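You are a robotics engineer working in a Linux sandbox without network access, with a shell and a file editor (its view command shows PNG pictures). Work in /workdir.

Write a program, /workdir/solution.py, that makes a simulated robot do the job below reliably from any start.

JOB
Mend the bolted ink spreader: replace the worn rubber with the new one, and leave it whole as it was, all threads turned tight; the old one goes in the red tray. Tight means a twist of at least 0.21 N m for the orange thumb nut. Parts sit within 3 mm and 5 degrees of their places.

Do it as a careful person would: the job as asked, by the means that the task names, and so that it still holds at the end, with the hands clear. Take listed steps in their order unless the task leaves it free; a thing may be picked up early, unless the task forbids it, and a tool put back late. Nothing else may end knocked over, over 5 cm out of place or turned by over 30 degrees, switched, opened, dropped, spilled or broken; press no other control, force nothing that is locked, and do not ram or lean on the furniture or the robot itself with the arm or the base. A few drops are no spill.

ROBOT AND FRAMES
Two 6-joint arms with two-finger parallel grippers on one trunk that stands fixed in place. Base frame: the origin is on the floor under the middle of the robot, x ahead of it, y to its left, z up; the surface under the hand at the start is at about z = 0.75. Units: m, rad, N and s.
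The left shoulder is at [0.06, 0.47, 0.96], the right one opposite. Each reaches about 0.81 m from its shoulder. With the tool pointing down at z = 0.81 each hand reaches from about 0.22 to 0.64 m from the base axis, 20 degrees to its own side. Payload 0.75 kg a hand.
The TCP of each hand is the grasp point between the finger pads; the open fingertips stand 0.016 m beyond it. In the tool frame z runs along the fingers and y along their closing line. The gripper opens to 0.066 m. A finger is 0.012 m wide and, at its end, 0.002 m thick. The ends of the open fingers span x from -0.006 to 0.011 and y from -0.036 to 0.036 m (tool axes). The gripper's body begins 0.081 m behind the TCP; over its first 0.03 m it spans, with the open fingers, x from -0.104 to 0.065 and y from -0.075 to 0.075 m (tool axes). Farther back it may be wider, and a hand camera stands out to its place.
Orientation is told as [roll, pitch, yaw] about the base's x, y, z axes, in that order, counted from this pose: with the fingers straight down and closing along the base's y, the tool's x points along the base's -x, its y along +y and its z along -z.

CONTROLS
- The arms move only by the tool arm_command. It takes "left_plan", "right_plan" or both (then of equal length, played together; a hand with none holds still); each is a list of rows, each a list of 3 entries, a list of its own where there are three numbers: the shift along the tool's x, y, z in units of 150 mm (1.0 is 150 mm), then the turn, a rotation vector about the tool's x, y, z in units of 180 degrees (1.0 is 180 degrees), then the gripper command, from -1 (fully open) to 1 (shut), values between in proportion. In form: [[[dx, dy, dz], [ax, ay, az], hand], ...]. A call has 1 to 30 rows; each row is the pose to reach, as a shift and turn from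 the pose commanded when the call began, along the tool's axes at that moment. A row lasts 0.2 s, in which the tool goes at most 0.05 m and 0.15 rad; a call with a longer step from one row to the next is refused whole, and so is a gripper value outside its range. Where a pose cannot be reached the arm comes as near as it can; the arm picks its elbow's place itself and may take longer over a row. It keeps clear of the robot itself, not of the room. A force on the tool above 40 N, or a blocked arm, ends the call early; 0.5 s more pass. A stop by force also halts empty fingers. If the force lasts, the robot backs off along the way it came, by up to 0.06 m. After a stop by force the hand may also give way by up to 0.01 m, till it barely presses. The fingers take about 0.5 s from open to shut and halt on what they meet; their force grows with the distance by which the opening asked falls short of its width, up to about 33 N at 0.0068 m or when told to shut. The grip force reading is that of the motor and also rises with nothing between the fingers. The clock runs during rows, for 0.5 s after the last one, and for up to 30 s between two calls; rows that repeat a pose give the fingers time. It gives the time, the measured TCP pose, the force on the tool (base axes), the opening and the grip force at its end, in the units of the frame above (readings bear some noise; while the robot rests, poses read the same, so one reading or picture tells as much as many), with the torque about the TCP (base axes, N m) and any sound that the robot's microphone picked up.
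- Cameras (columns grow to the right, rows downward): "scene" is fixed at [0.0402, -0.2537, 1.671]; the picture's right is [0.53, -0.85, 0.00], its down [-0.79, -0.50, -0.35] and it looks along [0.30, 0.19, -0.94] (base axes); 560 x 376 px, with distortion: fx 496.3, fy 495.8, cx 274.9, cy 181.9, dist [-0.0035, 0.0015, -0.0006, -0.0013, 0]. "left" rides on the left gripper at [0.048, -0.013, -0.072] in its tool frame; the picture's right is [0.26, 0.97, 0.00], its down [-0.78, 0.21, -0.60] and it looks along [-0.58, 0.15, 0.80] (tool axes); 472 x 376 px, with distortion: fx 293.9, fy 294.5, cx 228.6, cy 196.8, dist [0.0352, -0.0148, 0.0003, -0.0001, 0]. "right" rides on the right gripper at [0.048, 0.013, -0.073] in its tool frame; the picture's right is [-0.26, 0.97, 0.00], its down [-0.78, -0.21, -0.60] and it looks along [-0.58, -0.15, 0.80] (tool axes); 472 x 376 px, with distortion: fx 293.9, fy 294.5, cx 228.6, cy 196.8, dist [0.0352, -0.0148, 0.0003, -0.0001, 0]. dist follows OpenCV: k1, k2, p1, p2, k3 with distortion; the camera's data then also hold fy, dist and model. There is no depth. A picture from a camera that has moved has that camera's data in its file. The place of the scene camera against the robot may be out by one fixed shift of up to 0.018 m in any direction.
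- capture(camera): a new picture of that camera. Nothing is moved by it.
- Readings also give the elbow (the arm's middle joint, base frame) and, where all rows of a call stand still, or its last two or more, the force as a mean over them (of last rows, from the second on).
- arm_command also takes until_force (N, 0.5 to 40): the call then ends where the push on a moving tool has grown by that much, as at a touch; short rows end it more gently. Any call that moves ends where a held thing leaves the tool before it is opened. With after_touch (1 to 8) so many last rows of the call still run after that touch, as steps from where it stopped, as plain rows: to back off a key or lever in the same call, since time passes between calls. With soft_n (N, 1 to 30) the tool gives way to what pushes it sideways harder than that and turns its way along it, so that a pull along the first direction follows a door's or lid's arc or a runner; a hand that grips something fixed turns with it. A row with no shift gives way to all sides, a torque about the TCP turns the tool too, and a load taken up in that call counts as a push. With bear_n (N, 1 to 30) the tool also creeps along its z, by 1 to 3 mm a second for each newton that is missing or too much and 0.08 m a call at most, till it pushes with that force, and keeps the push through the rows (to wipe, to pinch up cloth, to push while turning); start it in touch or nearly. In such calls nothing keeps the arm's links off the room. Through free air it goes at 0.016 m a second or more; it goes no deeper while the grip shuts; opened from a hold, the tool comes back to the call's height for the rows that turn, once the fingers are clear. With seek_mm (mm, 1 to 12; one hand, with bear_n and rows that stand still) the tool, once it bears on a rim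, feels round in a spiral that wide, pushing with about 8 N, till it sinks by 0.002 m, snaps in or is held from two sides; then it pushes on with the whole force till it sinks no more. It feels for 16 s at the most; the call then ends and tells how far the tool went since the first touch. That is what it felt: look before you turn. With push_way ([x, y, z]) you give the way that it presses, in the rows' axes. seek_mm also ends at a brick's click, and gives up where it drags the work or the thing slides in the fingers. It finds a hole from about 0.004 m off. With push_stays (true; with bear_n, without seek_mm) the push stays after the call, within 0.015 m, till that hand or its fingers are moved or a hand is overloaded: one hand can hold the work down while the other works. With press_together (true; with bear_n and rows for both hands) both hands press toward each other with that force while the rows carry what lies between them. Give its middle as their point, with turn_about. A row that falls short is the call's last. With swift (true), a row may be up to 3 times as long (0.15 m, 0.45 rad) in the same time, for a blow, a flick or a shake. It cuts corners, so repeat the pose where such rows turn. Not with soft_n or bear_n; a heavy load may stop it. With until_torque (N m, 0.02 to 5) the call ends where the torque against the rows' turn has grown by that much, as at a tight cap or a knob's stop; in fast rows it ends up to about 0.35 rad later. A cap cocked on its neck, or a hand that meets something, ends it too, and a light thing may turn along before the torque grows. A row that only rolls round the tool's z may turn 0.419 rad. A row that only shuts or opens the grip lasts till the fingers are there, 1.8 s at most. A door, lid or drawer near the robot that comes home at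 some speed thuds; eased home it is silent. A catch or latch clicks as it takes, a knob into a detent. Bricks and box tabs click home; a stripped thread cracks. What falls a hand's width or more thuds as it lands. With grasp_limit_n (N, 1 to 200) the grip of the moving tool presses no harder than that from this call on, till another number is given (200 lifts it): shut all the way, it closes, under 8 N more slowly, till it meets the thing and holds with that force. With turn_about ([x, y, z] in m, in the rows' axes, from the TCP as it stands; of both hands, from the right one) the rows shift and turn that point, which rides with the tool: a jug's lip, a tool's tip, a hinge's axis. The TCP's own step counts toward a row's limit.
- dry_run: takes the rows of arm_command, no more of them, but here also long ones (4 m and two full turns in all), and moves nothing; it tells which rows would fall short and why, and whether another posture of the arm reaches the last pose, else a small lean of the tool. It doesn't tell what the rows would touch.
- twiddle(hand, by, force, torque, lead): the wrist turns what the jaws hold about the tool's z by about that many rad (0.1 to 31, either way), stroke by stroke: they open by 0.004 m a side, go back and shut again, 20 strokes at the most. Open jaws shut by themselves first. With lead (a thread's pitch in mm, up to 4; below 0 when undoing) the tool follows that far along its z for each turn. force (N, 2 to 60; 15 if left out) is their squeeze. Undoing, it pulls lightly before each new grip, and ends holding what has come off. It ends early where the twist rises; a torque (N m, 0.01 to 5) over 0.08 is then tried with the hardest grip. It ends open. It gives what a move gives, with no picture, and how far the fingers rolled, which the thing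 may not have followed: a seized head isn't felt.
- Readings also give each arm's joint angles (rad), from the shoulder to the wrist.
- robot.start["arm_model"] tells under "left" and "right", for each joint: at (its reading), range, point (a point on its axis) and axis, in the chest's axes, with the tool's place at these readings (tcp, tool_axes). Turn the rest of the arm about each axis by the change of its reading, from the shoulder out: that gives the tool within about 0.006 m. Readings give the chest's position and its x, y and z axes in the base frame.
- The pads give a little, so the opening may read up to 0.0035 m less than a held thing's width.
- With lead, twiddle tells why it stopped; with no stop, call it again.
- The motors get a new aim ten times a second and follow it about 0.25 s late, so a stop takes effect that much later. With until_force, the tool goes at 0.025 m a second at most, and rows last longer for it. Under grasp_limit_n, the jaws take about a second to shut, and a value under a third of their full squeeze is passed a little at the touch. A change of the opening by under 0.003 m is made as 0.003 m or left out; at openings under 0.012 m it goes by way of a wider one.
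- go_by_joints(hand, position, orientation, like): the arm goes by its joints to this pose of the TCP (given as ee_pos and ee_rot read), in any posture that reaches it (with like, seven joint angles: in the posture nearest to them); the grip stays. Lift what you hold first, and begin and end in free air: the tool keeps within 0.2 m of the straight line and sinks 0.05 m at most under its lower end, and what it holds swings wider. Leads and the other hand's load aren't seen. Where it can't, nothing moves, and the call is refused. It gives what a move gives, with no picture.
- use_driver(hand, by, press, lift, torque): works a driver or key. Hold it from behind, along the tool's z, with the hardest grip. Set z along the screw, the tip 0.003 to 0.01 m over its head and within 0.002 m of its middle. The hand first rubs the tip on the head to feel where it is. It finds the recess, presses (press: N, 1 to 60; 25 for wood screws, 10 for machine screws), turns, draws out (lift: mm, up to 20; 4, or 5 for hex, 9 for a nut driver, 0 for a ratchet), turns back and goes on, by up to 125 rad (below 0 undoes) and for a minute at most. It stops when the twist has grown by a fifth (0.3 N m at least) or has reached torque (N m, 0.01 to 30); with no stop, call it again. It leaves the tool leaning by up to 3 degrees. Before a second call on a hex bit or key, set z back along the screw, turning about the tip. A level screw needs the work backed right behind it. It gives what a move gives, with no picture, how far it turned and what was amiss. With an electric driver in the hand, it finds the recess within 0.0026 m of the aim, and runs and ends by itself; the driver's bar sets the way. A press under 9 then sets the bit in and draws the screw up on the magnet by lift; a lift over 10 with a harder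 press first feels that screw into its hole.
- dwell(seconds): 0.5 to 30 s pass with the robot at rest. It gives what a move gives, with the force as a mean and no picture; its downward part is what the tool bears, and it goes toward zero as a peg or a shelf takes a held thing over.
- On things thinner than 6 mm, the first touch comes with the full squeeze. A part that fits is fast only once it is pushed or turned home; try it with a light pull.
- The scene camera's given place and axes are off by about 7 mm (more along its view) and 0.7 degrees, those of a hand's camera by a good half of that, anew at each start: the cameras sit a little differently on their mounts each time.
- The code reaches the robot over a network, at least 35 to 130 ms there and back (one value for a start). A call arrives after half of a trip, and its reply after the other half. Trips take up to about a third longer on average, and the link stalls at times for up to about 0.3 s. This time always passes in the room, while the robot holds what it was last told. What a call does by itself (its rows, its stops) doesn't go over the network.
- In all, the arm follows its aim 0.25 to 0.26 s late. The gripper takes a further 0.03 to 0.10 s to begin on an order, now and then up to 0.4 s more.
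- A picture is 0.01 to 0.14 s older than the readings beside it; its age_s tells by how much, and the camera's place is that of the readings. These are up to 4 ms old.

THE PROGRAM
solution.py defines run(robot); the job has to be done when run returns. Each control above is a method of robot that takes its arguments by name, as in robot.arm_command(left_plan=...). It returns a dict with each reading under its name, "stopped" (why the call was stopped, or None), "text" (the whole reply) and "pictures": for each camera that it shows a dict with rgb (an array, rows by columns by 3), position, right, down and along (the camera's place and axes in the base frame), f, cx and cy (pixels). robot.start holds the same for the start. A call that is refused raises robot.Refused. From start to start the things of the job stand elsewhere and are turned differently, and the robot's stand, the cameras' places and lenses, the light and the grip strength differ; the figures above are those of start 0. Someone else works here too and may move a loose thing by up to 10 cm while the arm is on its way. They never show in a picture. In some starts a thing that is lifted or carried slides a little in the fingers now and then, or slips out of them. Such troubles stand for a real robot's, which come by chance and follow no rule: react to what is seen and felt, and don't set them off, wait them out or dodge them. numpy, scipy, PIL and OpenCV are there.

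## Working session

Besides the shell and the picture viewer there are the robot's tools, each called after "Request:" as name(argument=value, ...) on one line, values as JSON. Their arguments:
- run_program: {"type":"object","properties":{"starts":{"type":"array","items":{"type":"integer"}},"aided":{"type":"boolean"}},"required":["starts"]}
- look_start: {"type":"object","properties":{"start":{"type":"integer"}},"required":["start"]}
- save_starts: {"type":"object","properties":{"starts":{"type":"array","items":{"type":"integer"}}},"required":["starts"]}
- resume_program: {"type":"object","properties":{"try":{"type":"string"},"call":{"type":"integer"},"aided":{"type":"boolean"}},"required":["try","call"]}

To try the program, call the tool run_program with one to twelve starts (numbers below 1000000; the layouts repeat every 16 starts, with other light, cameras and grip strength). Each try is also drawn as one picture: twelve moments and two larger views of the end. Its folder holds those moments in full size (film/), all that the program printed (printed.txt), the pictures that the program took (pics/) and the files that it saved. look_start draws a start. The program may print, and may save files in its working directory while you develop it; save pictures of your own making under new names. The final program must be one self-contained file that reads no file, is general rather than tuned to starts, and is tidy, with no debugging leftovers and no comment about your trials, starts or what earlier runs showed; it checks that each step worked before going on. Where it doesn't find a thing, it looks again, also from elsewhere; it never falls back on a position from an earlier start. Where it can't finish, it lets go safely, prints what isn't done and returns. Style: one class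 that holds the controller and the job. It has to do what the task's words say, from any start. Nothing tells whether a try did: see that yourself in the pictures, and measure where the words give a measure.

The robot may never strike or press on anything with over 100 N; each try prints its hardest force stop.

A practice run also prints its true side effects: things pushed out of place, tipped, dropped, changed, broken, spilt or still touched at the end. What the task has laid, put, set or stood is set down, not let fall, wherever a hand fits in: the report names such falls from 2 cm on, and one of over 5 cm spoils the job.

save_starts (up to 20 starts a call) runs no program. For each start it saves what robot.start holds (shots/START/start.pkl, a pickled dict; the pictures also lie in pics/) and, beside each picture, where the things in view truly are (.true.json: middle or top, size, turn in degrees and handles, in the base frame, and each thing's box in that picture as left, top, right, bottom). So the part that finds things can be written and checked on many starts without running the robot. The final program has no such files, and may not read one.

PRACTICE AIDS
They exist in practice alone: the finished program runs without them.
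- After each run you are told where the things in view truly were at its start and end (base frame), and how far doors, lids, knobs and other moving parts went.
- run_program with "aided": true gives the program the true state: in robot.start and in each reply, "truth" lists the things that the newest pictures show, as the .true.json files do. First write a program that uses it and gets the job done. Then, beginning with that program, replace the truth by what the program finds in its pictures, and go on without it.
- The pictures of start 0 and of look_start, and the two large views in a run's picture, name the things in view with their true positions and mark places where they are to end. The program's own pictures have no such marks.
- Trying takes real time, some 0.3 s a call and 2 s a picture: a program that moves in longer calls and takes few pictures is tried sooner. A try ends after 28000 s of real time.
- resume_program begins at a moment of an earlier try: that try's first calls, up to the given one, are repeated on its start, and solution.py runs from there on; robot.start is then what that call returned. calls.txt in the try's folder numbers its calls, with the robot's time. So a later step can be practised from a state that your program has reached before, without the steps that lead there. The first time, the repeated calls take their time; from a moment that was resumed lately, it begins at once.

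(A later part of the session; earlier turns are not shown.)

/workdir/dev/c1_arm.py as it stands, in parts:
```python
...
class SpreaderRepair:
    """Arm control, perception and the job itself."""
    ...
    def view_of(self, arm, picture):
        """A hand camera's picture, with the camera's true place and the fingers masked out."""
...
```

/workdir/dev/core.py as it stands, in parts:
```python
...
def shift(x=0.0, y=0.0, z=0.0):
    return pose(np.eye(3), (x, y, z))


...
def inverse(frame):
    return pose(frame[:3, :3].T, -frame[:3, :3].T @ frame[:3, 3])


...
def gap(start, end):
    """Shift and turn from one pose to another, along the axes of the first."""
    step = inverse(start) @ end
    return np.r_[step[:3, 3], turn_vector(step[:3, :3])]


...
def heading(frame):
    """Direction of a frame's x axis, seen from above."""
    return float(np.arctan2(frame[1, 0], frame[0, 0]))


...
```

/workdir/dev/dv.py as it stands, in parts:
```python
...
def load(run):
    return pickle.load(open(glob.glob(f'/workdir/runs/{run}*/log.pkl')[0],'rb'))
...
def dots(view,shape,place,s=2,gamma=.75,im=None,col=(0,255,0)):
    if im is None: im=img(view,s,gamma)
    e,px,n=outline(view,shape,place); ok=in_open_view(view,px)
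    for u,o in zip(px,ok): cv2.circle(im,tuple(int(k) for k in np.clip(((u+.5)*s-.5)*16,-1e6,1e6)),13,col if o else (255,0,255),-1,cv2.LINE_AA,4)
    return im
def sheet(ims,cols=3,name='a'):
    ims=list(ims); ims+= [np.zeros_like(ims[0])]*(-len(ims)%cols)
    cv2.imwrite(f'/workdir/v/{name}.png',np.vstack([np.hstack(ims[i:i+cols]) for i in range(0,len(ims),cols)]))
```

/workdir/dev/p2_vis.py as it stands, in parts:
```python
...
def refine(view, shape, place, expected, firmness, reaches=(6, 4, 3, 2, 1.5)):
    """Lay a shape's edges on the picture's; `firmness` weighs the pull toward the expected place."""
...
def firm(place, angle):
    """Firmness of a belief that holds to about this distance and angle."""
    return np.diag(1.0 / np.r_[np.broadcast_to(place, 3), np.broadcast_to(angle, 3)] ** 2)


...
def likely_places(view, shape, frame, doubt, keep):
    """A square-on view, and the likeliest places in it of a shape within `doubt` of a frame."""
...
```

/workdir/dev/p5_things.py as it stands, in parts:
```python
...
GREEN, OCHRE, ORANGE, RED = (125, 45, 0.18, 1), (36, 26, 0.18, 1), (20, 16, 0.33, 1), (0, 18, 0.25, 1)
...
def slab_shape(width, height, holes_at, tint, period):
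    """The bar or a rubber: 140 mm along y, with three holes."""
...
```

```bash
cd /workdir/dev; cat p1_geo.py p2_vis.py
```

```text
from types import SimpleNamespace

import cv2
import numpy as np
from scipy.optimize import least_squares
from scipy.spatial.transform import Rotation

MM = 0.001


# ---------------------------------------------------------------- geometry

def turn(vector):
    """Rotation matrix of a rotation vector."""
    return cv2.Rodrigues(np.array(vector, float))[0]


def turn_vector(matrix):
    """Rotation vector of a rotation matrix."""
    return Rotation.from_matrix(matrix).as_rotvec()


def pose(axes, place=(0, 0, 0)):
    result = np.eye(4)
    result[:3, :3] = axes
    result[:3, 3] = place
    return result


def shift(x=0.0, y=0.0, z=0.0):
    return pose(np.eye(3), (x, y, z))


def spin(x=0.0, y=0.0, z=0.0):
    return pose(turn((x, y, z)))


def inverse(frame):
    return pose(frame[:3, :3].T, -frame[:3, :3].T @ frame[:3, 3])


def carry(frame, points):
    return np.asarray(points, float) @ frame[:3, :3].T + frame[:3, 3]


def gap(start, end):
    """Shift and turn from one pose to another, along the axes of the first."""
    step = inverse(start) @ end
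    return np.r_[step[:3, 3], turn_vector(step[:3, :3])]


def nudged(frame, step):
    return frame @ pose(turn(step[3:]), step[:3])


def unit(vectors):
    vectors = np.asarray(vectors, float)
    return vectors / np.maximum(np.linalg.norm(vectors, axis=-1, keepdims=True), 1e-12)


def length(vector):
    return float(np.linalg.norm(vector))


def heading(frame):
    """Direction of a frame's x axis, seen from above."""
    return float(np.arctan2(frame[1, 0], frame[0, 0]))


# ---------------------------------------------------------------- pictures

def make_view(picture):
    """A picture with its lens, its given place and its colour gradients."""
    rgb = np.asarray(picture["rgb"], np.float32)[..., :3]
    smooth = cv2.GaussianBlur(rgb, (0, 0), 0.8)
    axes = np.array([picture["right"], picture["down"], picture["along"]], float).T
    return SimpleNamespace(
        smooth=smooth,
        slope_u=cv2.Sobel(smooth, cv2.CV_32F, 1, 0, scale=0.125),
        slope_v=cv2.Sobel(smooth, cv2.CV_32F, 0, 1, scale=0.125),
        level=cv2.GaussianBlur(rgb.mean(2), (0, 0), 2.0) + 0.25 * float(rgb.mean()),
        focal=np.array([picture["f"], picture.get("fy", picture["f"])], float),
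        middle=np.array([picture["cx"], picture["cy"]], float),
        dist=np.array(picture.get("dist", np.zeros(5)), float),
        size=np.array(rgb.shape[1::-1]),
        camera=pose(Rotation.from_matrix(axes).as_matrix(), picture["position"]),
        covered=np.zeros(rgb.shape[:2], np.uint8))


def project(view, points):
    """Pixels of points that are given in the camera's frame."""
    flat = points[..., :2] / np.maximum(points[..., 2:], 3 * MM)
    x, y = flat[..., 0], flat[..., 1]
    k1, k2, p1, p2, k3 = view.dist[:5]
    rr = np.minimum(x * x + y * y, 1.5)
    radial = 1 + rr * (k1 + rr * (k2 + rr * k3))
    bent = np.stack([x * radial + 2 * p1 * x * y + p2 * (rr + 2 * x * x),
                     y * radial + 2 * p2 * x * y + p1 * (rr + 2 * y * y)], -1)
    return bent * view.focal + view.middle


def in_open_view(view, pixels, border=3):
    """Which pixels lie in the picture and are not covered by the hand or what it holds."""
    inside = ((pixels >= border) & (pixels <= view.size - 1 - border)).all(-1)
    index = np.clip(np.rint(pixels).astype(int), 0, view.size - 1)
    return inside & (view.covered[index[..., 1], index[..., 0]] == 0)


def cover(view, points, margin=3):
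    """Mark a convex body, given by points in the camera's frame, as blocking the view."""
    pixels = np.rint(np.clip(project(view, points), -3e4, 3e4)).astype(np.int32)
    hull = cv2.convexHull(pixels)
    cv2.fillConvexPoly(view.covered, hull, 1)
    cv2.polylines(view.covered, [hull], True, 1, 2 * margin)


def sample(image, pixels):
    pixels = np.asarray(pixels, np.float32)
    return cv2.remap(image, pixels[..., 0], pixels[..., 1], cv2.INTER_CUBIC, borderMode=cv2.BORDER_REPLICATE)


def blocked(points, eye, boxes):
    """Which points are hidden from the eye by one of the boxes (x0, x1, y0, y1, z0, z1)."""
    way = eye - points
    way[np.abs(way) < 1e-9] = 1e-9
    hidden = np.zeros(len(points), bool)
    for box in boxes:
        first = (box[0::2] + 0.2 * MM - points) / way
        second = (box[1::2] - 0.2 * MM - points) / way
        enter, leave = np.minimum(first, second).max(1), np.maximum(first, second).min(1)
        hidden |= (enter < leave) & (leave > 0) & (enter < 1)
    return hidden


def outline(view, shape, place):
    """A shape's unhidden edge points at a place in the camera's frame: points, pixels, normals."""
    eye = inverse(place)[:3, 3]
    edges = np.vstack([shape.edges] + [flanks(post, eye) for post in shape.posts])
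    edges = edges[~blocked(edges[:, :3], eye, shape.boxes)]
    pixels = project(view, carry(place, edges[:, :3]))
    along = unit(project(view, carry(place, edges[:, :3] + 0.1 * MM * edges[:, 3:6])) - pixels)
    return edges, pixels, np.c_[-along[:, 1], along[:, 0]]


def edge_peaks(view, pixels, normals, reach):
    """Offsets along each normal, and how clear an edge lies at each of them (0 to 1)."""
    offsets = np.arange(-reach - 1, reach + 1.01, 0.5)
    along = np.c_[normals[:, 1], -normals[:, 0]]
    spots = pixels[:, None] + offsets[None, :, None] * normals[:, None]
    slope_u, slope_v = (sum(sample(image, spots + side * along[:, None]) for side in (-1.2, 0, 1.2)) / 3
                        for image in (view.slope_u, view.slope_v))
    across = np.linalg.norm(slope_u * normals[:, 0, None, None] + slope_v * normals[:, 1, None, None], axis=2)
    skew = np.linalg.norm(slope_u * along[:, 0, None, None] + slope_v * along[:, 1, None, None], axis=2)
    before, here, after = across[:, :-2], across[:, 1:-1], across[:, 2:]
    clear = (across - 1.5 * skew)[:, 1:-1] / sample(view.level, spots[:, 1:-1])
    clear = np.clip((clear - 0.012) / 0.05, 0, 1) ** 0.5 * ((here > before) & (here >= after))
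    fine = 0.25 * (after - before) / np.maximum(2 * here - before - after, 1e-6)
    return offsets[1:-1] + np.clip(fine, -0.25, 0.25), clear


def refine(view, shape, place, expected, firmness, reaches=(6, 4, 3, 2, 1.5)):
    """Lay a shape's edges on the picture's; `firmness` weighs the pull toward the expected place."""
    for reach in reaches:
        edges, pixels, normals = outline(view, shape, place)
        seen, total = in_open_view(view, pixels), edges[:, 6].sum()
        if seen.sum() < 12:
            return SimpleNamespace(place=place, match=0.0, count=0.0, total=total, firmness=firmness)
        edges, pixels, normals = edges[seen], pixels[seen], normals[seen]
        offsets, clear = edge_peaks(view, pixels, normals, reach)
        effect = np.stack([((project(view, carry(nudged(place, 1e-5 * axis), edges[:, :3])) - pixels)
                            * normals).sum(1) / 1e-5 for axis in np.eye(6)], 1)
        away, step, rows = gap(expected, place), np.zeros(6), np.arange(len(edges))
        for spread in np.array([0.7, 0.5, 0.35, 0.3]) * reach:
            miss = offsets - (effect @ step)[:, None]
            liking = clear * np.exp(-0.5 * (miss / spread) ** 2)
            best = liking.argmax(1)
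            weight = liking[rows, best] * edges[:, 6]
            known = effect.T @ (effect * weight[:, None]) / (0.6 + 0.15 * reach) ** 2
            pull = effect.T @ (weight * offsets[rows, best]) / (0.6 + 0.15 * reach) ** 2
            step = np.linalg.solve(known + firmness, pull - firmness @ away)
        place = nudged(place, step)
    hits = (clear * np.exp(-0.5 * (miss / 0.8) ** 2)).max(1) * edges[:, 6]
    return SimpleNamespace(place=place, match=hits.sum() / edges[:, 6].sum(), count=hits.sum(), total=total,
                           firmness=known + firmness)


def edge_maps(view):
    """Half-size maps of how clear an edge is, for each of twelve directions of its normal."""
    maps = []
    for angle in np.arange(12) * np.pi / 12:
        c, s = np.float32(np.cos(angle)), np.float32(np.sin(angle))
        across = np.linalg.norm(view.slope_u * c + view.slope_v * s, axis=2)
        skew = np.linalg.norm(view.slope_v * c - view.slope_u * s, axis=2)
        clear = np.clip(((across - 1.5 * skew) / view.level - 0.012) / 0.06, 0, 1)
        maps.append(cv2.GaussianBlur(cv2.dilate(clear, np.ones((3, 3))), (0, 0), 1.2) - 0.25)
    return maps


def tinted(rgb, tint):
    """Which pixels have a tint: hue and its leeway in degrees, least and most saturation."""
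    hsv = cv2.cvtColor(np.clip(rgb, 0, 255) / np.float32(255), cv2.COLOR_RGB2HSV)
    hue, leeway, least, most = tint
    return (np.abs((hsv[..., 0] - hue + 180) % 360 - 180) <= leeway) & (hsv[..., 1] >= least) & (hsv[..., 1] <= most)


def search(view, shape, guesses, span, keep):
    """Slide each guessed place over the picture by up to `span` pixels; the best few that differ."""
    half = int(span) // 2 + 1
    maps = np.array(edge_maps(view) + [tinted(view.smooth, shape.tint) - np.float32(0.5)]) * (view.covered == 0)
    maps = np.pad(maps[:, ::2, ::2], ((0, 0), (2 * half, 2 * half), (2 * half, 2 * half)))
    found = []
    for place in guesses:
        edges, pixels, normals = outline(view, shape, place)
        layers = np.rint(np.arctan2(normals[:, 1], normals[:, 0]) * 12 / np.pi).astype(int) % 12
        layers = np.r_[layers, np.full(len(shape.spots), 12)]
        weights = np.r_[edges[:, 6], np.full(len(shape.spots), 2.0)].astype(np.float32)
        corners = np.rint(np.vstack([pixels, project(view, carry(place, shape.spots))]) / 2).astype(int) + half
        near = ((corners >= 0) & (corners < np.array(maps.shape[:0:-1]) - 2 * half)).all(1)
        score = np.zeros((2 * half + 1, 2 * half + 1), np.float32)
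        for weight, layer, (column, row) in zip(weights[near], layers[near], corners[near]):
            score += weight * maps[layer, row:row + 2 * half + 1, column:column + 2 * half + 1]
        depth = np.median(carry(place, edges[:, :3])[:, 2])
        for _ in range(2):
            row, column = np.unravel_index(score.argmax(), score.shape)
            slide = 2 * (np.array([column, row]) - half) / view.focal * depth
            found.append((score[row, column], shift(*slide) @ place))
            score[max(row - 3, 0):row + 4, max(column - 3, 0):column + 4] = -1e9
    chosen = []
    for _, place in sorted(found, key=lambda item: -item[0]):
        if all(length(gap(place, other) / ([4 * MM] * 3 + [0.1] * 3)) > 1 for other in chosen):
            chosen.append(place)
        if len(chosen) == keep:
            break
    return chosen


def firm(place, angle):
    """Firmness of a belief that holds to about this distance and angle."""
    return np.diag(1.0 / np.r_[np.broadcast_to(place, 3), np.broadcast_to(angle, 3)] ** 2)


def square_on(view, frame, reach, cell):
    """The picture redrawn square-on to a frame's xy plane, around its origin."""
    count = int(reach / cell)
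    x, y = np.meshgrid(np.arange(-count, count + 1), np.arange(count, -count - 1, -1))
    points = carry(inverse(view.camera) @ frame, np.stack([x, y, 0 * x], -1) * cell)
    pixels = project(view, points)
    eye = carry(inverse(frame), view.camera[:3, 3]) / cell
    flat = make_view(dict(rgb=sample(view.smooth, pixels), position=view.camera[:3, 3], f=max(eye[2], 1.0),
                          right=frame[:3, 0], down=-frame[:3, 1], along=-frame[:3, 2],
                          cx=count - eye[0], cy=count - eye[1]))
    flat.covered = (~in_open_view(view, pixels) | (points[..., 2] < 0.02)).astype(np.uint8)
    return flat


def likely_places(view, shape, frame, doubt, keep):
    """A square-on view, and the likeliest places in it of a shape within `doubt` of a frame."""
    def range_of(limit, step):
        return np.arange(-round(limit / step), round(limit / step) + 1) * step

    radius = np.linalg.norm(shape.edges[:, :2], axis=1).max()
    cell = np.clip(radius / 75, 0.6 * MM, 1.5 * MM)
    flat = square_on(view, frame @ shift(z=shape.top), max(doubt[:2]) + radius + 0.01, cell)
    place, distance = inverse(flat.camera) @ frame, length(view.camera[:3, 3] - frame[:3, 3])
    guesses = [place @ shift(z=rise) @ spin(z=yaw) @ spin(x=pitch)
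               for rise in range_of(doubt[2], 4 * cell * distance / radius)
               for yaw in range_of(min(doubt[5], shape.period / 2), min(6 * cell / radius, 0.13))
               for pitch in range_of(doubt[3], 15 * cell / radius)]
    return flat, search(flat, shape, guesses, max(doubt[:2]) / cell, keep)


def best_of(fits):
    return max((fit for fit in fits if fit), key=lambda fit: fit.count * fit.match, default=None)


def fit_near(view, shape, frame, doubt):
    """The shape's pose within `doubt` (shifts and turns along its axes) of a frame; None if it is not there."""
    flat, places = likely_places(view, shape, frame, doubt, 5)
    firmness, fits = firm(doubt[:3] / 2, doubt[3:] / 2), []
    for place in places:
        place = refine(flat, shape, place, inverse(flat.camera) @ frame, firmness, (6, 4, 3)).place
        fit = refine(view, shape, inverse(view.camera) @ flat.camera @ place, inverse(view.camera) @ frame, firmness)
        spots = project(view, carry(fit.place, shape.spots))
        spots = spots[in_open_view(view, spots)]
        fit.frame, fit.joints = view.camera @ fit.place, view.joints
        fit.tint = tinted(sample(view.smooth, spots[None]), shape.tint).mean() if len(spots) else 0.0
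        if (fit.match > 0.68 and fit.tint > 0.5 and fit.count > 0.3 * fit.total
                and np.all(np.abs(gap(frame, fit.frame)) < 2 * doubt)):
            fits.append(fit)
    return best_of(fits)


def fit_wide(view, shape, frame, doubt):
    """As fit_near, for a shape anywhere within 17 cm of a level frame and turned any way."""
    flat, places = likely_places(view, shape, frame, np.array([0.17, 0.17, 0, 0, 0, np.pi]), 6)
    return best_of(fit_near(view, shape, flat.camera @ place, doubt) for place in places)
```

```bash
cd /workdir/dev; cat p3_shapes.py p5_things.py p4_kin.py
```

```text
# ---------------------------------------------------------------- shapes (sizes in mm)

def line(start, end, step=3.0, weight=1.0):
    """Edge points along a straight edge: place, direction, weight."""
    start, end = np.array(start, float), np.array(end, float)
    count = max(2, int(round(length(end - start) / step)))
    places = start + ((np.arange(count) + 0.5) / count)[:, None] * (end - start)
    return np.c_[places * MM, np.tile(unit(end - start), (count, 1)), np.full(count, weight)]


def ring(x, y, z, radius, count=14, weight=1.0, lobe=0.0):
    """Edge points round a circle, which may bear eight lobes."""
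    angle = np.arange(count)[:, None] * 2 * np.pi / count + [0, 1e-3]
    reach = radius + lobe * np.cos(8 * angle)
    places = np.stack([x + reach * np.cos(angle), y + reach * np.sin(angle), np.full(angle.shape, z)], -1)
    return np.c_[places[:, 0] * MM, unit(places[:, 1] - places[:, 0]), np.full(count, weight)]


def rim(x0, x1, y0, y1, z, step=3.0, weight=1.0):
    return np.vstack([line((x0, y, z), (x1, y, z), 0.67 * step, weight) for y in (y0, y1)]
                     + [line((x, y0, z), (x, y1, z), step, weight) for x in (x0, x1)])


def flanks(post, eye):
    """The two lines that bound an upright post (x, y, radius, bottom, top) as the eye sees it."""
    x, y, radius, bottom, top = post
    dx, dy = radius * unit(eye[:2] / MM - (x, y))
    return np.vstack([line((x - side * dy, y + side * dx, bottom), (x - side * dy, y + side * dx, top), 1.5)
                      for side in (1, -1)])


def patch(xs, ys, z):
    """A grid of points on a level face."""
    return np.array([(x, y, z) for x in xs for y in ys], float)


def shape_of(edges, boxes=(), posts=(), spots=(), tint=(0, 180, 0, 1), top=0, period=2 * np.pi):
    """What a thing looks like: edges, boxes that hide them, posts, and spots of one tint on its top."""
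    return SimpleNamespace(edges=np.vstack(edges), boxes=np.array(boxes, float).reshape(-1, 6) * MM, posts=posts,
                           spots=np.array(spots, float).reshape(-1, 3) * MM, tint=tint, top=top * MM, period=period)


def finger_shape(width):
    """The edges of both fingertips in the tool's frame."""
    edges = []
    for side in (1, -1):
        y = width / 2 / MM
        edges += [line((8.85, side * y, 16), (-1, side * y, 16), 1.2),
                  line((-1, side * y, 16), (-17.3, side * (y + 4.5), -29), 3.0),
                  line((8.85, side * (y + 2), 16), (13.6, side * (y + 12.3), -8), 1.9)]
    return shape_of(edges)


def finger_bodies(width):
    """Points on the outside of each finger, in the tool's frame."""
    y = width / 2 / MM
    return [np.array([(x, side * (y + out), 16 - up) for up in (0, 10, 24, 45, 70)
                      for x in (-1 - 0.37 * up, 8.85 + 0.22 * up) for out in (0.08 * up, 2 + 0.45 * up)]) * MM
            for side in (1, -1)]


GREEN, OCHRE, ORANGE, RED = (125, 45, 0.18, 1), (36, 26, 0.18, 1), (20, 16, 0.33, 1), (0, 18, 0.25, 1)
STEEL = (0, 180, 0, 0.35)
PINS = (-48, 48)
STUD_TOP = 54.5 * MM


def slab_shape(width, height, holes_at, tint, period):
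    """The bar or a rubber: 140 mm along y, with three holes."""
    half = width / 2
    return shape_of([rim(-half, half, -70, 70, height)]
                    + [ring(holes_at, y, height, 3.75, weight=2) for y in (0,) + PINS],
                    [(-half, half, -70, 70, 0, height)],
                    spots=patch(np.linspace(4 - half, half - 4, 4), (-62, -36, -24, -12, 12, 24, 36, 62), height),
                    tint=tint, top=height, period=period)


def nut_shape():
    return shape_of([ring(0, 0, z, 13.45, 48, lobe=0.6) for z in (4, 16)] + [ring(0, 0, 16, 3.3, weight=2)],
                    [(-x, x, -y, y, 0, 15.9) for x, y in ((12.2, 4), (4, 12.2), (9.4, 9.4))],
                    spots=patch((-8, -5, 5, 8), (-7, -2, 2, 7), 16), tint=ORANGE, top=16, period=np.pi / 4)


def tray_shape():
    return shape_of([line((x, -83, 28), (x, 83, 28), 4) for x in (-60, 60)]
                    + [line((-48, y, 28), (48, y, 28), 4) for y in (-95, 95)],
                    spots=patch(np.linspace(-52, 52, 6), np.linspace(-87, 87, 9), 28), tint=RED, top=28, period=np.pi)


def spreader_shape(layers):
    """The handle with this many of rubber, bar and nut on it; the origin is on the table under the stud."""
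    top = (25, 34, 44, 44)[layers]
    edges = [line((-14 if layers == 0 else 12, y, 25), (35, y, 25), 2) for y in (-70, 70)]
    edges += [ring(0, y, 46.3, 1.6, 10) for y in PINS]
    edges += [ring(0, 0, 54.4, 1.9, 10) if layers < 3 else ring(0, 0, 60, 3.3, weight=2)]
    edges += [rim(-34, 12, -70, 70, 34) if layers == 1 else line((-34, -70, 34), (-34, 70, 34)) if layers
              else line((-13.8, -70, 25), (-13.8, 70, 25))]
    if layers > 1:
        edges += [rim(-12, 12, -70, 70, 44)] + [ring(0, y, 44, 3.8) for y in PINS]
        edges += [line((-34, y, 34), (-12, y, 34), 2) for y in (-70, 70)]
    boxes = [(37, 75, -69, 69, 25, 40), (-34, 12, -70, 70, 25, 34), (-12, 12, -70, 70, 34, 44),
             (-14, 14, -14, 14, 44, 59.9)]
    posts = [(0, y, 2.95, top + 1, 43) for y in PINS if layers < 2] + [(0, 0, 2.95, top + 1, 52)] * (layers < 3)
    return shape_of(edges, boxes[:layers + 1], posts, patch((44, 52, 60, 68), np.linspace(-60, 60, 8), 41), OCHRE, top)


# ---------------------------------------------------------------- arm model

TABLE = 0.75
DOWNWARD = pose(np.diag([-1.0, 1.0, -1.0]))             # the tool at roll, pitch and yaw zero
SLACK = np.array([2.0, 11.0, 3.5, 1.5, 2.0, 1.5]) * MM  # half the dead band of each joint, rad


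def make_arm(start, side):
    """Kinematics and state of one arm."""
    model = start["arm_model"][side]
    used = [i for i, axis in enumerate(model["axis"]) if length(axis) > 0.5]
    chest = pose(Rotation.from_matrix(np.array(start["chest axes"]).T).as_matrix(), start["chest position"])
    return SimpleNamespace(
        side=side, used=used,
        at=np.array(model["at"])[used],
        limits=np.array(model["range"])[used],
        axes=unit(np.array(model["axis"])[used] @ chest[:3, :3].T),
        points=carry(chest, np.array(model["point"])[used]),
        rest=chest @ pose(Rotation.from_matrix(np.array(model["tool_axes"]).T).as_matrix(), model["tcp"]),
        offsets=np.zeros(6), grip=-1.0, fingers=None, mount=None, held=None)


def forward(arm, joints):
    """The tool's pose at these joint angles, and its Jacobian in the base frame."""
    frame, axes, points = np.eye(4), [], []
    for axis, point, angle in zip(arm.axes, arm.points, joints - arm.at):
        axes.append(frame[:3, :3] @ axis)
        points.append(frame[:3, :3] @ point + frame[:3, 3])
        rotation = turn(axis * angle)
        frame = frame @ pose(rotation, point - rotation @ point)
    frame = frame @ arm.rest
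    return frame, np.vstack([np.cross(axes, frame[:3, 3] - np.array(points)).T, np.array(axes).T])


def base_gap(start, end):
    """Shift and turn from one pose to another, along the base's axes."""
    return np.r_[end[:3, 3] - start[:3, 3], turn_vector(end[:3, :3] @ start[:3, :3].T)]


def solve_joints(arm, target, joints):
    """Joint readings near the given ones that put the tool at the target; None if there are none."""
    joints = joints.copy()
    for _ in range(40):
        frame, jacobian = forward(arm, joints + arm.offsets)
        error = base_gap(frame, target)
        if length(error) < 2e-5:
            return joints
        step = np.linalg.solve(jacobian.T @ jacobian + 1e-5 * np.eye(6), jacobian.T @ error)
        joints += step * min(1.0, 0.4 / np.abs(step).max())
        joints[2] = max(joints[2], arm.limits[2, 0])
    return None


def wrapped(angle):
    return (angle + np.pi) % (2 * np.pi) - np.pi


def hand_pose(x, y, z, yaw):
    """The tool pointing straight down."""
    return shift(x, y, z) @ spin(z=yaw) @ DOWNWARD


def calibrate(arm, sightings):
    """Fit the joints' offsets and the camera's mount to sightings of one level thing on the table."""
    first = forward(arm, sightings[0].joints + arm.offsets)[0] @ arm.mount @ sightings[0].place
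    play = np.linalg.inv(firm(0.3 * MM, 0.002))
    roots = [np.linalg.cholesky(np.linalg.inv(np.linalg.inv(fit.firmness) + play)).T for fit in sightings]
    finger_root = np.linalg.cholesky(arm.fingers.firmness).T

    def misfit(guess):
        mount, thing = inverse(nudged(arm.fingers.place, guess[6:12])), nudged(first, guess[12:])
        parts = [root @ gap(fit.place, inverse(forward(arm, fit.joints + guess[:6])[0] @ mount) @ thing)
                 for fit, root in zip(sightings, roots)]
        return np.concatenate(parts + [guess[:6] / [0.02, 0.02, 0.02, 0.05, 0.05, 0.05], finger_root @ guess[6:12],
                                       thing[2, :2] / 0.002, [(thing[2, 3] - TABLE) / (4 * MM)]])

    result = least_squares(misfit, np.r_[arm.offsets, np.zeros(12)], x_scale=0.01, loss="soft_l1", f_scale=2.0)
    arm.offsets, arm.mount = result.x[:6], inverse(nudged(arm.fingers.place, result.x[6:12]))
    return np.abs(result.fun).max()
```

```bash
cd /workdir/dev; cat c1_arm.py d0_log.py dv.py build.py t12.py
```

```text
class Trouble(Exception):
    """A step could not be done."""


class SpreaderRepair:
    """Arm control, perception and the job itself."""

    def __init__(self, robot):
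        self.robot = robot
        self.readings = dict(robot.start)
        self.arms = {side: make_arm(robot.start, side) for side in ("left", "right")}

    # ------------------------------------------------------------ readings

    def call(self, control, **arguments):
        reply = getattr(self.robot, control)(**arguments)
        self.readings.update(reply)
        return reply

    def reading(self, arm, name):
        return np.array(self.readings[f"{arm.side}_{name}"], float)

    def width(self, arm):
        return float(self.reading(arm, "grip_width"))

    def read_pose(self, arm):
        axes = Rotation.from_euler("xyz", self.reading(arm, "ee_rot")).as_matrix()
        return pose(axes @ DOWNWARD[:3, :3], self.reading(arm, "ee_pos"))

    def joints(self, arm):
        """The joint readings, sharpened by the pose reading."""
        joints = self.reading(arm, "joint angles")[arm.used]
        frame, jacobian = forward(arm, joints)
        weights = 1 / np.repeat([0.2 * MM, 0.6 * MM], 3)
        matrix = np.vstack([jacobian * weights[:, None], np.eye(6) / (0.6 * MM)])
        error = np.r_[base_gap(frame, self.read_pose(arm)) * weights, np.zeros(6)]
        return joints + np.linalg.lstsq(matrix, error, rcond=None)[0]

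    def tool(self, arm):
        """Where the tool is, with the joints' offsets allowed for."""
        return forward(arm, self.joints(arm) + arm.offsets)[0]

    # ------------------------------------------------------------ motion

    def command(self, arm, steps, **options):
        """Play steps (shift and turn along the tool's axes) from the pose last commanded."""
        rows = [[(step[:3] / 0.15).tolist(), (step[3:] / np.pi).tolist(), arm.grip] for step in steps]
        return self.call("arm_command", **{f"{arm.side}_plan": rows}, **options)

    def path_to(self, arm, target, stride):
        """Joint readings along a straight line to the target, the wrist turning the way that it can."""
        joints, start = self.joints(arm), self.tool(arm)
        end = solve_joints(arm, target, joints)
        if end is None:
            raise Trouble(f"a place is out of the {arm.side} arm's reach")
        roll = wrapped(end[5]) - joints[5]
        way = base_gap(start, target @ spin(z=-roll))
        count = int(max(1, np.ceil(length(way[:3]) / stride), np.ceil((length(way[3:]) + abs(roll)) / 0.12)))
        path = []
        for part in np.arange(1, count + 1) / count:
            between = pose(turn(part * way[3:]) @ start[:3, :3], start[:3, 3] + part * way[:3]) @ spin(z=part * roll)
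            joints = solve_joints(arm, between, joints)
            if joints is None:
                raise Trouble(f"a path leaves the {arm.side} arm's reach")
            path.append(joints)
        return path

    def follow(self, arm, path, **options):
        """Lead the joints through a path, each a dead band ahead of where it is to be, then ease off."""
        last = self.joints(arm)
        origin, aims = forward(arm, last)[0], []
        for joints in path:
            aims.append(joints + SLACK * np.clip((joints - last) * len(path) / (1.5 * MM), -1, 1))
            last = joints
        aims += [aims[-1], aims[-1], path[-1]]
        return self.command(arm, [gap(origin, forward(arm, aim)[0]) for aim in aims], **options)

    def move(self, arm, target, stride=0.03, **options):
        while True:
            path = self.path_to(arm, target, stride)
            reply = self.follow(arm, path[:24], **options)
            if len(path) <= 24 or reply["stopped"]:
                return reply

    def settle(self, arm, target, aside=0.6 * MM, height=1.5 * MM, tries=6):
        """Creep onto the target, leaving small errors to the light joints."""
        scale = np.array([aside, aside, height, 0.012, 0.012, 0.007])
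        for _ in range(tries):
            joints = self.joints(arm)
            frame, jacobian = forward(arm, joints + arm.offsets)
            error = base_gap(frame, target) / scale
            if length(error[:2]) < 1 and np.abs(error[2:]).max() < 1:
                return True
            matrix = np.vstack([jacobian / scale[:, None], np.diag([1, 2, 1, 0.5, 0.5, 0.3]) / 0.03])
            step = np.linalg.lstsq(matrix, np.r_[error, np.zeros(6)], rcond=None)[0]
            self.follow(arm, [joints + 0.8 * step])
        return False

    def set_grip(self, arm, width, **options):
        arm.grip = float(np.clip(1 - 2 * width / 0.066, -1, 1))
        return self.command(arm, [np.zeros(6)] * 3, **options)

    # ------------------------------------------------------------ looking

    def view_of(self, arm, picture):
        """A hand camera's picture, with the camera's true place and the fingers masked out."""
        view = make_view(picture)
        if arm.fingers is None or arm.fingers.match < 0.8:
            given, shape = inverse(view.camera) @ self.read_pose(arm), finger_shape(self.width(arm))
            guesses = search(view, shape, [shift(z=depth * MM) @ given for depth in (-6, 0, 6)], 40, 5)
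            fit = max((refine(view, shape, guess, given, firm(4 * MM, 0.005)) for guess in guesses),
                      key=lambda found: found.match)
            if arm.fingers is None or fit.match > arm.fingers.match:
                arm.fingers, arm.mount = fit, inverse(fit.place)
        view.joints, view.camera = self.joints(arm), self.tool(arm) @ arm.mount
        for body in finger_bodies(self.width(arm)):
            cover(view, carry(inverse(arm.mount), body))
        return view

    def look(self, arm):
        return self.view_of(arm, self.call("capture", camera=arm.side)["pictures"][arm.side])

    def roll(self, arm, angle, pace=0.41, **options):
        """Turn the wrist alone."""
        count = int(np.ceil(abs(angle) / pace))
        return self.command(arm, [np.r_[np.zeros(5), angle * (i + 1) / count] for i in range(count)], **options)


import pickle, base64, zlib, traceback
np.set_printoptions(precision=2, suppress=True, linewidth=170)
class Dev(SpreaderRepair):
    def __init__(self, robot, state=None):
        self.log = []; self.out = open('dev.txt', 'w'); self.n = 0
        if state is None: super().__init__(robot)
        else:
            self.__dict__.update(pickle.loads(zlib.decompress(base64.b64decode(state))))
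            self.robot = robot; self.readings.update(robot.start)
    def say(self, *a):
        print('[%d %.0fs]' % (self.n, self.readings['clock']), *a, file=self.out, flush=True)
    def call(self, control, **k):
        r = super().call(control, **k); self.n += 1
        rr = {a: b for a, b in r.items() if a != 'pictures'}
        if control == 'capture':
            rr['picture'] = {**r['pictures'][k['camera']]}; rr['picture']['rgb'] = np.array(rr['picture']['rgb'], np.uint8)
        self.log.append((self.n, control, k, rr))
        if r.get('stopped') or control not in ('arm_command', 'capture') or any(x in k for x in ('bear_n', 'until_torque')):
            t = r['text']; self.say(control, {a: b for a, b in k.items() if 'plan' not in a}, 'STOP:', r.get('stopped'), '|', ' / '.join(l for l in t.split('\n') if not l.startswith(('left_', 'right_', 'chest', 'clock'))))
        return r
    def look(self, arm):
        v = super().look(arm)
        self.log[-1][3]['state'] = dict(camera=v.camera, joints=v.joints, mount=arm.mount, offsets=arm.offsets, width=self.width(arm), covered=np.packbits(v.covered), side=arm.side)
        return v
    def show(self, arm, tag, target=None):
        T = self.tool(arm)
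        e = base_gap(target, T) * 1000 if target is not None else T[:3, 3] * 1000
        self.say(tag, e, 'q6 %.2f' % self.joints(arm)[5], 'F', self.reading(arm, 'contact_force'), 'M', self.reading(arm, 'torque'), 'w %.1f' % (self.width(arm) * 1000), self.reading(arm, 'grip_force'))
    def mark(self, name):
        d = {a: b for a, b in self.__dict__.items() if a not in ('log', 'out', 'robot')}
        d['readings'] = {a: b for a, b in self.readings.items() if a not in ('pictures', 'truth', 'text')}
        open('state_%s_%d.txt' % (name, self.n), 'wb').write(base64.b64encode(zlib.compress(pickle.dumps(d))))
        self.say('MARK', name)
    def true(self, name):
        return next(t for t in self.robot.start['truth'] if t['name'] == name and 'centre' in t)
    def save(self): pickle.dump(self.log, open('log.pkl', 'wb'))
def run(robot):
    x = Dev(robot, STATE)
    try: experiment(x)
    except Exception: x.say(traceback.format_exc()); print(traceback.format_exc()[-600:])
    finally: x.save()
import pickle,glob,os,sys
exec(open('/workdir/dev/core.py').read())
np.set_printoptions(precision=2, suppress=True, linewidth=170)
def load(run):
    return pickle.load(open(glob.glob(f'/workdir/runs/{run}*/log.pkl')[0],'rb'))
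def views(run):
    out={}
    for n,c,k,r in load(run):
        if c=='capture':
            v=make_view(r['picture']); v.rgb=r['picture']['rgb']; v.n=n; v.truth=r.get('truth'); v.given=v.camera.copy()
            if 'state' in r:
                s=r['state']; v.__dict__.update(s); v.covered=np.unpackbits(s['covered'])[:376*472].reshape(376,472).copy()
            out[n]=v
    return out
def img(v,s=2,gamma=.75,mask=False):
    im=(255*(np.clip(cv2.resize((v.rgb if hasattr(v,'rgb') else v.smooth)[...,::-1].astype(np.float32),None,fx=s,fy=s,interpolation=cv2.INTER_CUBIC),0,255)/255.)**gamma).astype(np.uint8)
    if mask:
        c,_=cv2.findContours(cv2.resize(v.covered,im.shape[1::-1],interpolation=0),cv2.RETR_LIST,cv2.CHAIN_APPROX_NONE); cv2.drawContours(im,c,-1,(255,255,0),1)
    if hasattr(v,'n'): cv2.putText(im,str(v.n),(5,22),0,.7,(0,255,255),2)
    return im
def dots(view,shape,place,s=2,gamma=.75,im=None,col=(0,255,0)):
    if im is None: im=img(view,s,gamma)
    e,px,n=outline(view,shape,place); ok=in_open_view(view,px)
    for u,o in zip(px,ok): cv2.circle(im,tuple(int(k) for k in np.clip(((u+.5)*s-.5)*16,-1e6,1e6)),13,col if o else (255,0,255),-1,cv2.LINE_AA,4)
    return im
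def sheet(ims,cols=3,name='a'):
    ims=list(ims); ims+= [np.zeros_like(ims[0])]*(-len(ims)%cols)
    cv2.imwrite(f'/workdir/v/{name}.png',np.vstack([np.hstack(ims[i:i+cols]) for i in range(0,len(ims),cols)]))
import sys,glob,os
os.chdir('/workdir/dev')
parts=['p1_geo.py','p2_vis.py','p3_shapes.py','p5_things.py','p4_kin.py']+sorted(glob.glob('c[0-9]*.py'))
s=''.join(open(p).read() for p in parts)
open('core.py','w').write(s)
if len(sys.argv)>1:
    if sys.argv[1]=='final': s+=open('z_run.py').read()
    else:
        s+=open('d0_log.py').read()+open(sys.argv[1]).read()
        s+='\nSTATE = %r\n'%(open(glob.glob('/workdir/runs/'+sys.argv[2])[0]).read() if len(sys.argv)>2 else None)
    open('/workdir/solution.py','w').write(s); compile(s,'s','exec')
from dv import *
import time,json
class R: pass
SH=dict(spreader=(spreader_shape(3),'clamp bar',-39),new=(slab_shape(46,9,11,GREEN,2*np.pi),'new rubber',-4.5),tray=(tray_shape(),'red tray',-14))
for st in range(int(sys.argv[1]),int(sys.argv[2])):
    r=R(); r.start=pickle.load(open(f'../shots/{st}/start.pkl','rb')); x=SpreaderRepair(r)
    T={}
    for f in glob.glob(f'../shots/{st}/pics/*.true.json'):
        for t in json.load(open(f))['things']:
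            if 'centre' in t: T[t['name']]=t
    for h in ('left','right'):
        a=x.arms[h]; v=x.view_of(a,r.start['pictures'][h]); o=[st,h[0],'%.2f'%a.fingers.match]
        for k,(S,name,dz) in SH.items():
            c=np.array(T[name]['centre'])+(0,0,dz*MM); u=project(v,carry(inverse(v.camera),c)); vis=in_open_view(v,u)
            t=time.time(); C=shift(*(c[:2]+np.random.uniform(-.1,.1,2)),.75 if k!='new' else .762)
            f=fit_wide(v,S,C,np.array([.012,.012,.02,.2 if k=='new' else .08,.1,.1]))
            o+=['|',k,int(vis),'%.1fs'%(time.time()-t)]+(['%.2f %.2f'%(f.match,f.count/f.total),((f.frame[:3,3]-c)*1000).round().astype(int),int(np.degrees(heading(f.frame))-90-T[name]['yaw']+180)%360-180] if f else ['-'])
        print(*o,flush=True)
```

```bash
cd /workdir/dev; cat ../truth.txt | head -40; python3 -c "
import cv2,numpy as np
ims=[cv2.imread(f'../shots/{s}/pics/000_{c}.png') for s in (0,3) for c in ('scene','left','right')]
ims=[cv2.copyMakeBorder(i,0,0,0,560-i.shape[1],0) for i in ims]
cv2.imwrite('../v/a.png',np.vstack([np.hstack(ims[:3]),np.hstack(ims[3:])]))
"; ls ../shots/0/pics; cat ../shots/0/pics/000_scene.true.json | head -c 2500
```

```text
== 0 [0.3498, 0.0374, 0.9763] [0.405, -0.2755, 1.0061] [ 0.0402 -0.2537  1.671 ] [-0.0002, -0.0001, 0.9598]
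   new rubber [0.386, 0.071, 0.768] [0.14, 0.046, 0.009] 19.0 5 [0.759, 0.777]
   clamp bar [0.405, -0.11, 0.789] [0.14, 0.024, 0.01] -90.0 0 [0.784, 0.794]
   orange thumb nut [0.405, -0.11, 0.802] [0.028, 0.028, 0.016] -90.0 0 [0.794, 0.81]
   worn rubber [0.394, -0.11, 0.779] [0.14, 0.046, 0.009] -90.0 0 [0.775, 0.784]
   spares board [0.387, 0.143, 0.758] [0.24, 0.2, 0.017] -95.0 0 [0.75, 0.767]
   red tray [0.395, -0.35, 0.764] [0.12, 0.19, 0.028] -100.0 0 [0.75, 0.778]
   spreader handle [0.436, -0.11, 0.783] [0.14, 0.09, 0.041] -90.0 0 [0.763, 0.804]
   spreader jig [0.425, -0.11, 0.762] [0.2, 0.14, 0.025] -90.0 0 [0.75, 0.775]
   spreader leaflet [0.612, -0.134, 0.883] [0.42, 0.193, 0.265] -90.0 0 [0.75, 1.015]
   rubber band [0.458, -0.531, 0.751] [0.046, 0.025, 0.002] -90.0 0 [0.75, 0.752]
   jar lid [0.564, -0.576, 0.813] [0.057, 0.057, 0.016] -90.0 0 [0.805, 0.821]
   pigment jar [0.564, -0.576, 0.784] [0.056, 0.056, 0.068] -90.0 0 [0.75, 0.818]
== 1 [0.3515, 0.2246, 1.0298] [0.2842, -0.052, 1.046] [-0.0326  0.6665  1.859 ] [0.0002, 0.0002, 0.9599]
   new rubber [0.403, 0.328, 0.768] [0.14, 0.046, 0.009] -170.0 8 [0.759, 0.777]
   clamp bar [0.405, 0.04, 0.789] [0.14, 0.024, 0.01] -90.0 0 [0.784, 0.794]
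   orange thumb nut [0.405, 0.04, 0.802] [0.028, 0.028, 0.016] -90.0 0 [0.794, 0.81]
   worn rubber [0.394, 0.04, 0.779] [0.14, 0.046, 0.009] -90.0 0 [0.775, 0.784]
   spares board [0.379, 0.325, 0.758] [0.24, 0.2, 0.017] -90.0 0 [0.75, 0.767]
   spreader handle [0.436, 0.04, 0.783] [0.14, 0.09, 0.041] -90.0 0 [0.763, 0.804]
   red tray [0.385, -0.17, 0.764] [0.12, 0.19, 0.028] -94.0 0 [0.75, 0.778]
   spreader jig [0.425, 0.04, 0.762] [0.2, 0.14, 0.025] -90.0 0 [0.75, 0.775]
   spreader leaflet [0.617, 0.011, 0.883] [0.42, 0.193, 0.265] -91.0 0 [0.75, 1.015]
== 2 [0.3792, 0.1727, 0.9778] [0.329, -0.1273, 1.0104] [-0.1907  0.5336  1.4959] [0.0001, -0.0, 0.9602]
   new rubber [0.263, 0.303, 0.77] [0.14, 0.046, 0.009] 101.0 5 [0.759, 0.782]
   clamp bar [0.355, -0.01, 0.789] [0.14, 0.024, 0.01] -90.0 0 [0.784, 0.794]
   orange thumb nut [0.355, -0.01, 0.802] [0.028, 0.028, 0.016] -90.0 0 [0.794, 0.81]
   worn rubber [0.344, -0.01, 0.779] [0.14, 0.046, 0.009] -90.0 0 [0.775, 0.784]
   spares board [0.346, 0.233, 0.758] [0.24, 0.2, 0.017] -91.0 0 [0.75, 0.767]
   red tray [0.352, -0.236, 0.764] [0.12, 0.19, 0.028] -86.0 0 [0.75, 0.778]
   spreader handle [0.386, -0.01, 0.783] [0.14, 0.09, 0.041] -90.0 0 [0.763, 0.804]
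   spreader jig [0.375, -0.01, 0.762] [0.2, 0.14, 0.025] -90.0 0 [0.75, 0.775]
   spreader leaflet [0.566, -0.042, 0.883] [0.42, 0.193, 0.265] -91.0 0 [0.75, 1.015]
   rubber band [0.409, -0.431, 0.751] [0.046, 0.025, 0.002] -90.0 0 [0.75, 0.752]
   jar lid [0.514, -0.476, 0.813] [0.057, 0.057, 0.016] -90.0 0 [0.805, 0.821]
== 3 [0.3764, 0.2844, 1.0236] [0.3414, -0.0875, 0.9776] [-0.1761 -0.3786  1.4666] [-0.0001, -0.0001, 0.9599]
   new rubber [0.293, 0.338, 0.769] [0.14, 0.046, 0.009] -47.0 5 [0.759, 0.779]
   clamp bar [0.355, 0.04, 0.789] [0.14, 0.024, 0.01] -90.0 0 [0.784, 0.794]
   orange thumb nut [0.355, 0.04, 0.802] [0.028, 0.028, 0.016] -90.0 0 [0.794, 0.81]
   worn rubber [0.344, 0.04, 0.779] [0.14, 0.046, 0.009] -90.0 0 [0.775, 0.784]
000_left.json
000_left.png
000_left.true.json
000_right.json
000_right.png
000_right.true.json
000_scene.json
000_scene.png
000_scene.true.json
{"time_s": 0.0, "things": [{"name": "new rubber", "centre": [0.386, 0.071, 0.768], "size": [0.14, 0.046, 0.009], "yaw": 19.0, "tilt": 5, "foot_top_z": [0.759, 0.777], "box": [209, 85, 247, 153]}, {"name": "clamp bar", "centre": [0.405, -0.11, 0.789], "size": [0.14, 0.024, 0.01], "yaw": -90.0, "tilt": 0, "foot_top_z": [0.784, 0.794], "box": [277, 127, 346, 174]}, {"name": "orange thumb nut", "centre": [0.405, -0.11, 0.802], "size": [0.028, 0.028, 0.016], "yaw": -90.0, "tilt": 0, "foot_top_z": [0.794, 0.81], "box": [305, 139, 319, 155]}, {"name": "worn rubber", "centre": [0.394, -0.11, 0.779], "size": [0.14, 0.046, 0.009], "yaw": -90.0, "tilt": 0, "foot_top_z": [0.775, 0.784], "box": [272, 139, 345, 184]}, {"name": "red tray", "top": [0.395, -0.35, 0.754], "size": [0.112, 0.182], "yaw": -100.0}, {"name": "spares board", "centre": [0.387, 0.143, 0.758], "size": [0.24, 0.2, 0.017], "yaw": -95.0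, "tilt": 0, "foot_top_z": [0.75, 0.767], "box": [126, 53, 277, 173]}, {"name": "red tray", "centre": [0.395, -0.35, 0.764], "size": [0.12, 0.19, 0.028], "yaw": -100.0, "tilt": 0, "foot_top_z": [0.75, 0.778], "box": [362, 167, 467, 280]}, {"name": "spreader handle", "centre": [0.436, -0.11, 0.783], "size": [0.14, 0.09, 0.041], "yaw": -90.0, "tilt": 0, "foot_top_z": [0.763, 0.804], "box": [286, 107, 360, 179]}, {"name": "spreader jig", "centre": [0.425, -0.11, 0.762], "size": [0.2, 0.14, 0.025], "yaw": -90.0, "tilt": 0, "foot_top_z": [0.75, 0.775], "box": [255, 99, 376, 203]}, {"name": "spreader leaflet", "centre": [0.612, -0.134, 0.883], "size": [0.42, 0.193, 0.265], "yaw": -90.0, "tilt": 0, "foot_top_z": [0.75, 1.015], "box": [267, -14, 533, 172]}, {"name": "rubber band", "centre": [0.458, -0.531, 0.751], "size": [0.046, 0.025, 0.002], "yaw": -90.0, "tilt": 0, "foot_top_z": [0.75, 0.752]}, {"name": "cord offcut", "centre": [0.511, -0.532, 0.752], "corners": [[0.542, -0.527, 0.752], [0.484, -0.514, 0.752], [0.488, -0.524, 0.752], [0.536, -0.536, 0.752]], "top_z": 0.752, "box": [525, 208, 537, 231]}, {"name": "foam offcut", "centre": [0.635, 0.144, 0.752], "corners": [[0.726, 0.184, 0.752], [0.558, 0.225, 0.752], [0.545, 0.082, 0.752], [0.709, 0.087, 0.752]], "top_z": 0.752, "own_corners": [[0.558, 0.225, 0.752], [0.545, 0.082, 0.752], [0.709, 0.087, 0.752], [0.726, 0.184, 0.752]], "lies_open": 1.0, "box": [262, -9, 285, 58]}, {"name": "jar lid", "centre": [0.564, -0.576, 0.813], "size": [0.057, 0.057, 0.016], "yaw": -90.0, "tilt": 0, "foot_top_z": [0.805, 0.821], "box": 
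```

View /workdir/v/a.png

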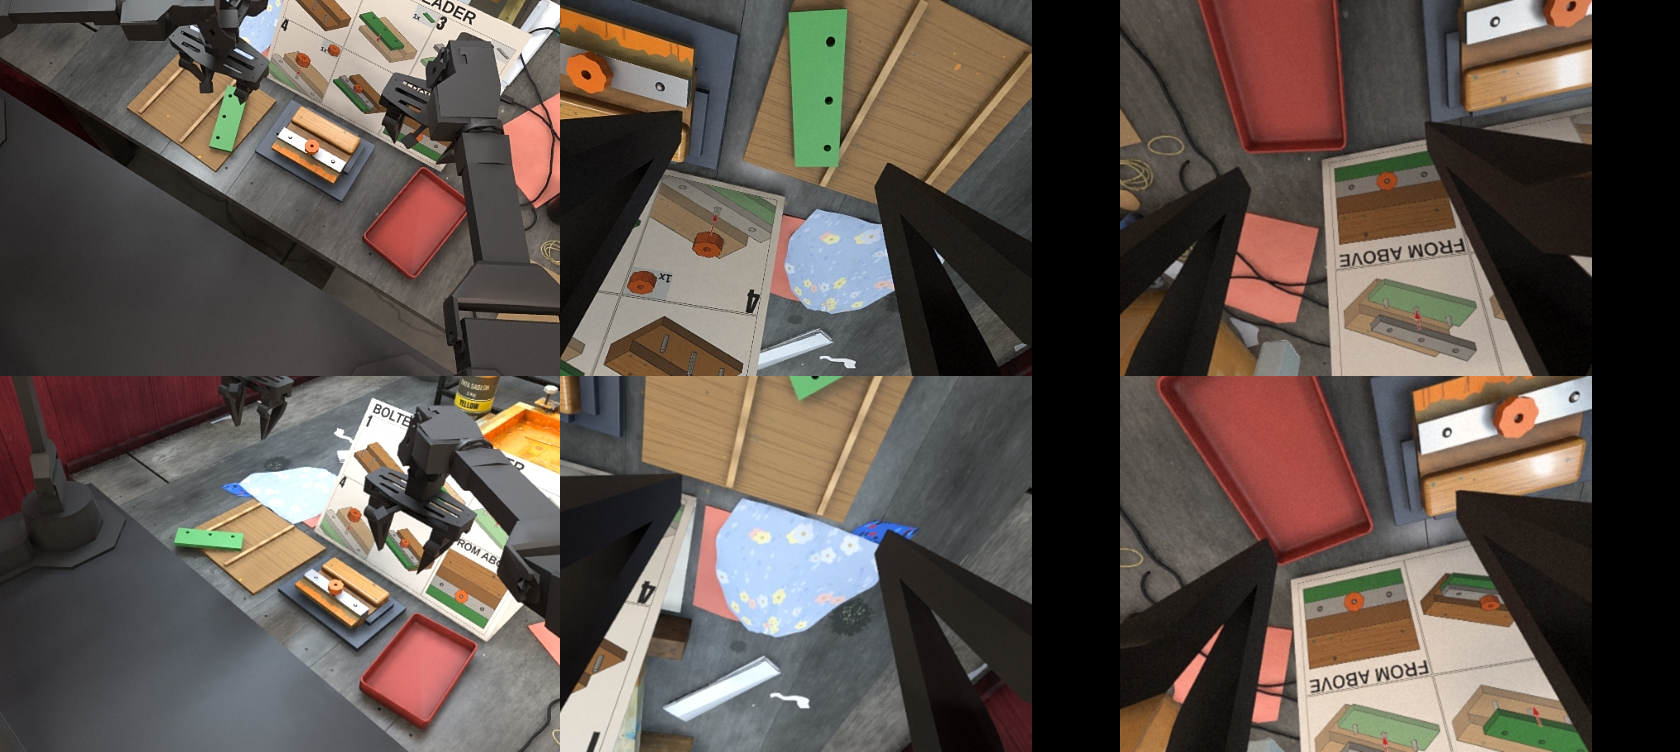

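```bash
cd /workdir/dev; python3 build.py; cat > t13.py <<'E'
from dv import *
import time,json
class R: pass
r=R(); r.start=pickle.load(open('../shots/0/start.pkl','rb')); x=SpreaderRepair(r)
a=x.arms['left']; v=x.view_of(a,r.start['pictures']['left'])
S=slab_shape(46,9,11,GREEN,2*np.pi); C=shift(.35,.12,.762)
t=time.time(); flat,places=likely_places(v,S,C,np.array([.17,.17,0,0,0,np.pi]),6); print(time.time()-t, flat.size)
ims=[]
for p in places:
    F=flat.camera@p; print(F[:3,3],np.degrees(heading(F)))
    ims.append(dots(flat,S,p,s=1))
sheet(ims)
doubt=np.array([.012,.012,.02,.2,.1,.1])
F=flat.camera@places[0]
fl,pl=likely_places(v,S,F,doubt,5); ims=[]
firmness=firm(doubt[:3]/2,doubt[3:]/2)
for p in pl:
    p2=refine(fl,S,p,inverse(fl.camera)@F,firmness,(6,4,3))
    f=refine(v,S,inverse(v.camera)@fl.camera@p2.place,inverse(v.camera)@F,firmness)
    print(gap(F,fl.camera@p)*1000,p2.match,f.match,f.count/f.total,gap(F,v.camera@f.place)*1000)
    ims.append(dots(v,S,f.place,s=1))
sheet(ims,name='b')
E
python3 t13.py
```

```text
0.3639853000640869 [517 517]
[0.29 0.08 0.76] 105.42423430407148
[0.29 0.08 0.76] -73.33859777674537
[0.24 0.06 0.76] 110.00789666511805
[0.29 0.08 0.76] 114.59155902616465
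[0.28 0.08 0.76] -73.33859777674537
[0.29 0.07 0.76] 100.84057194302488
[ 11.74  -0.     0.     0.     0.   -80.  ] 0.0 0.08408640150880446 0.03228317200784457 [ 9.21  1.17  3.83 18.85  5.94  4.3 ]
[ 14.47  -2.07 -15.42   0.     0.   -80.  ] 0.0 0.101284639861892 0.039338230660645554 [10.01  0.32 -4.76 64.18 21.86  9.31]
[ 13.71  -1.96   0.   199.89  -8.   -79.73] 0.0 0.10784904310356964 0.04140632904869192 [10.05  0.34 -4.38 62.83 22.09  7.44]
[ 14.47  -6.2  -15.42 199.89  -8.   -79.73] 0.0 0.09620184084594104 0.03908199784366355 [ 10.53  -6.38  -1.23 110.02  27.52 -28.65]
[ 11.09  -0.    15.42 199.89  -8.   -79.73] 0.0 0.11506772167146086 0.04469148118489774 [  8.8    0.41  11.23   9.98  -7.64 -13.03]
```

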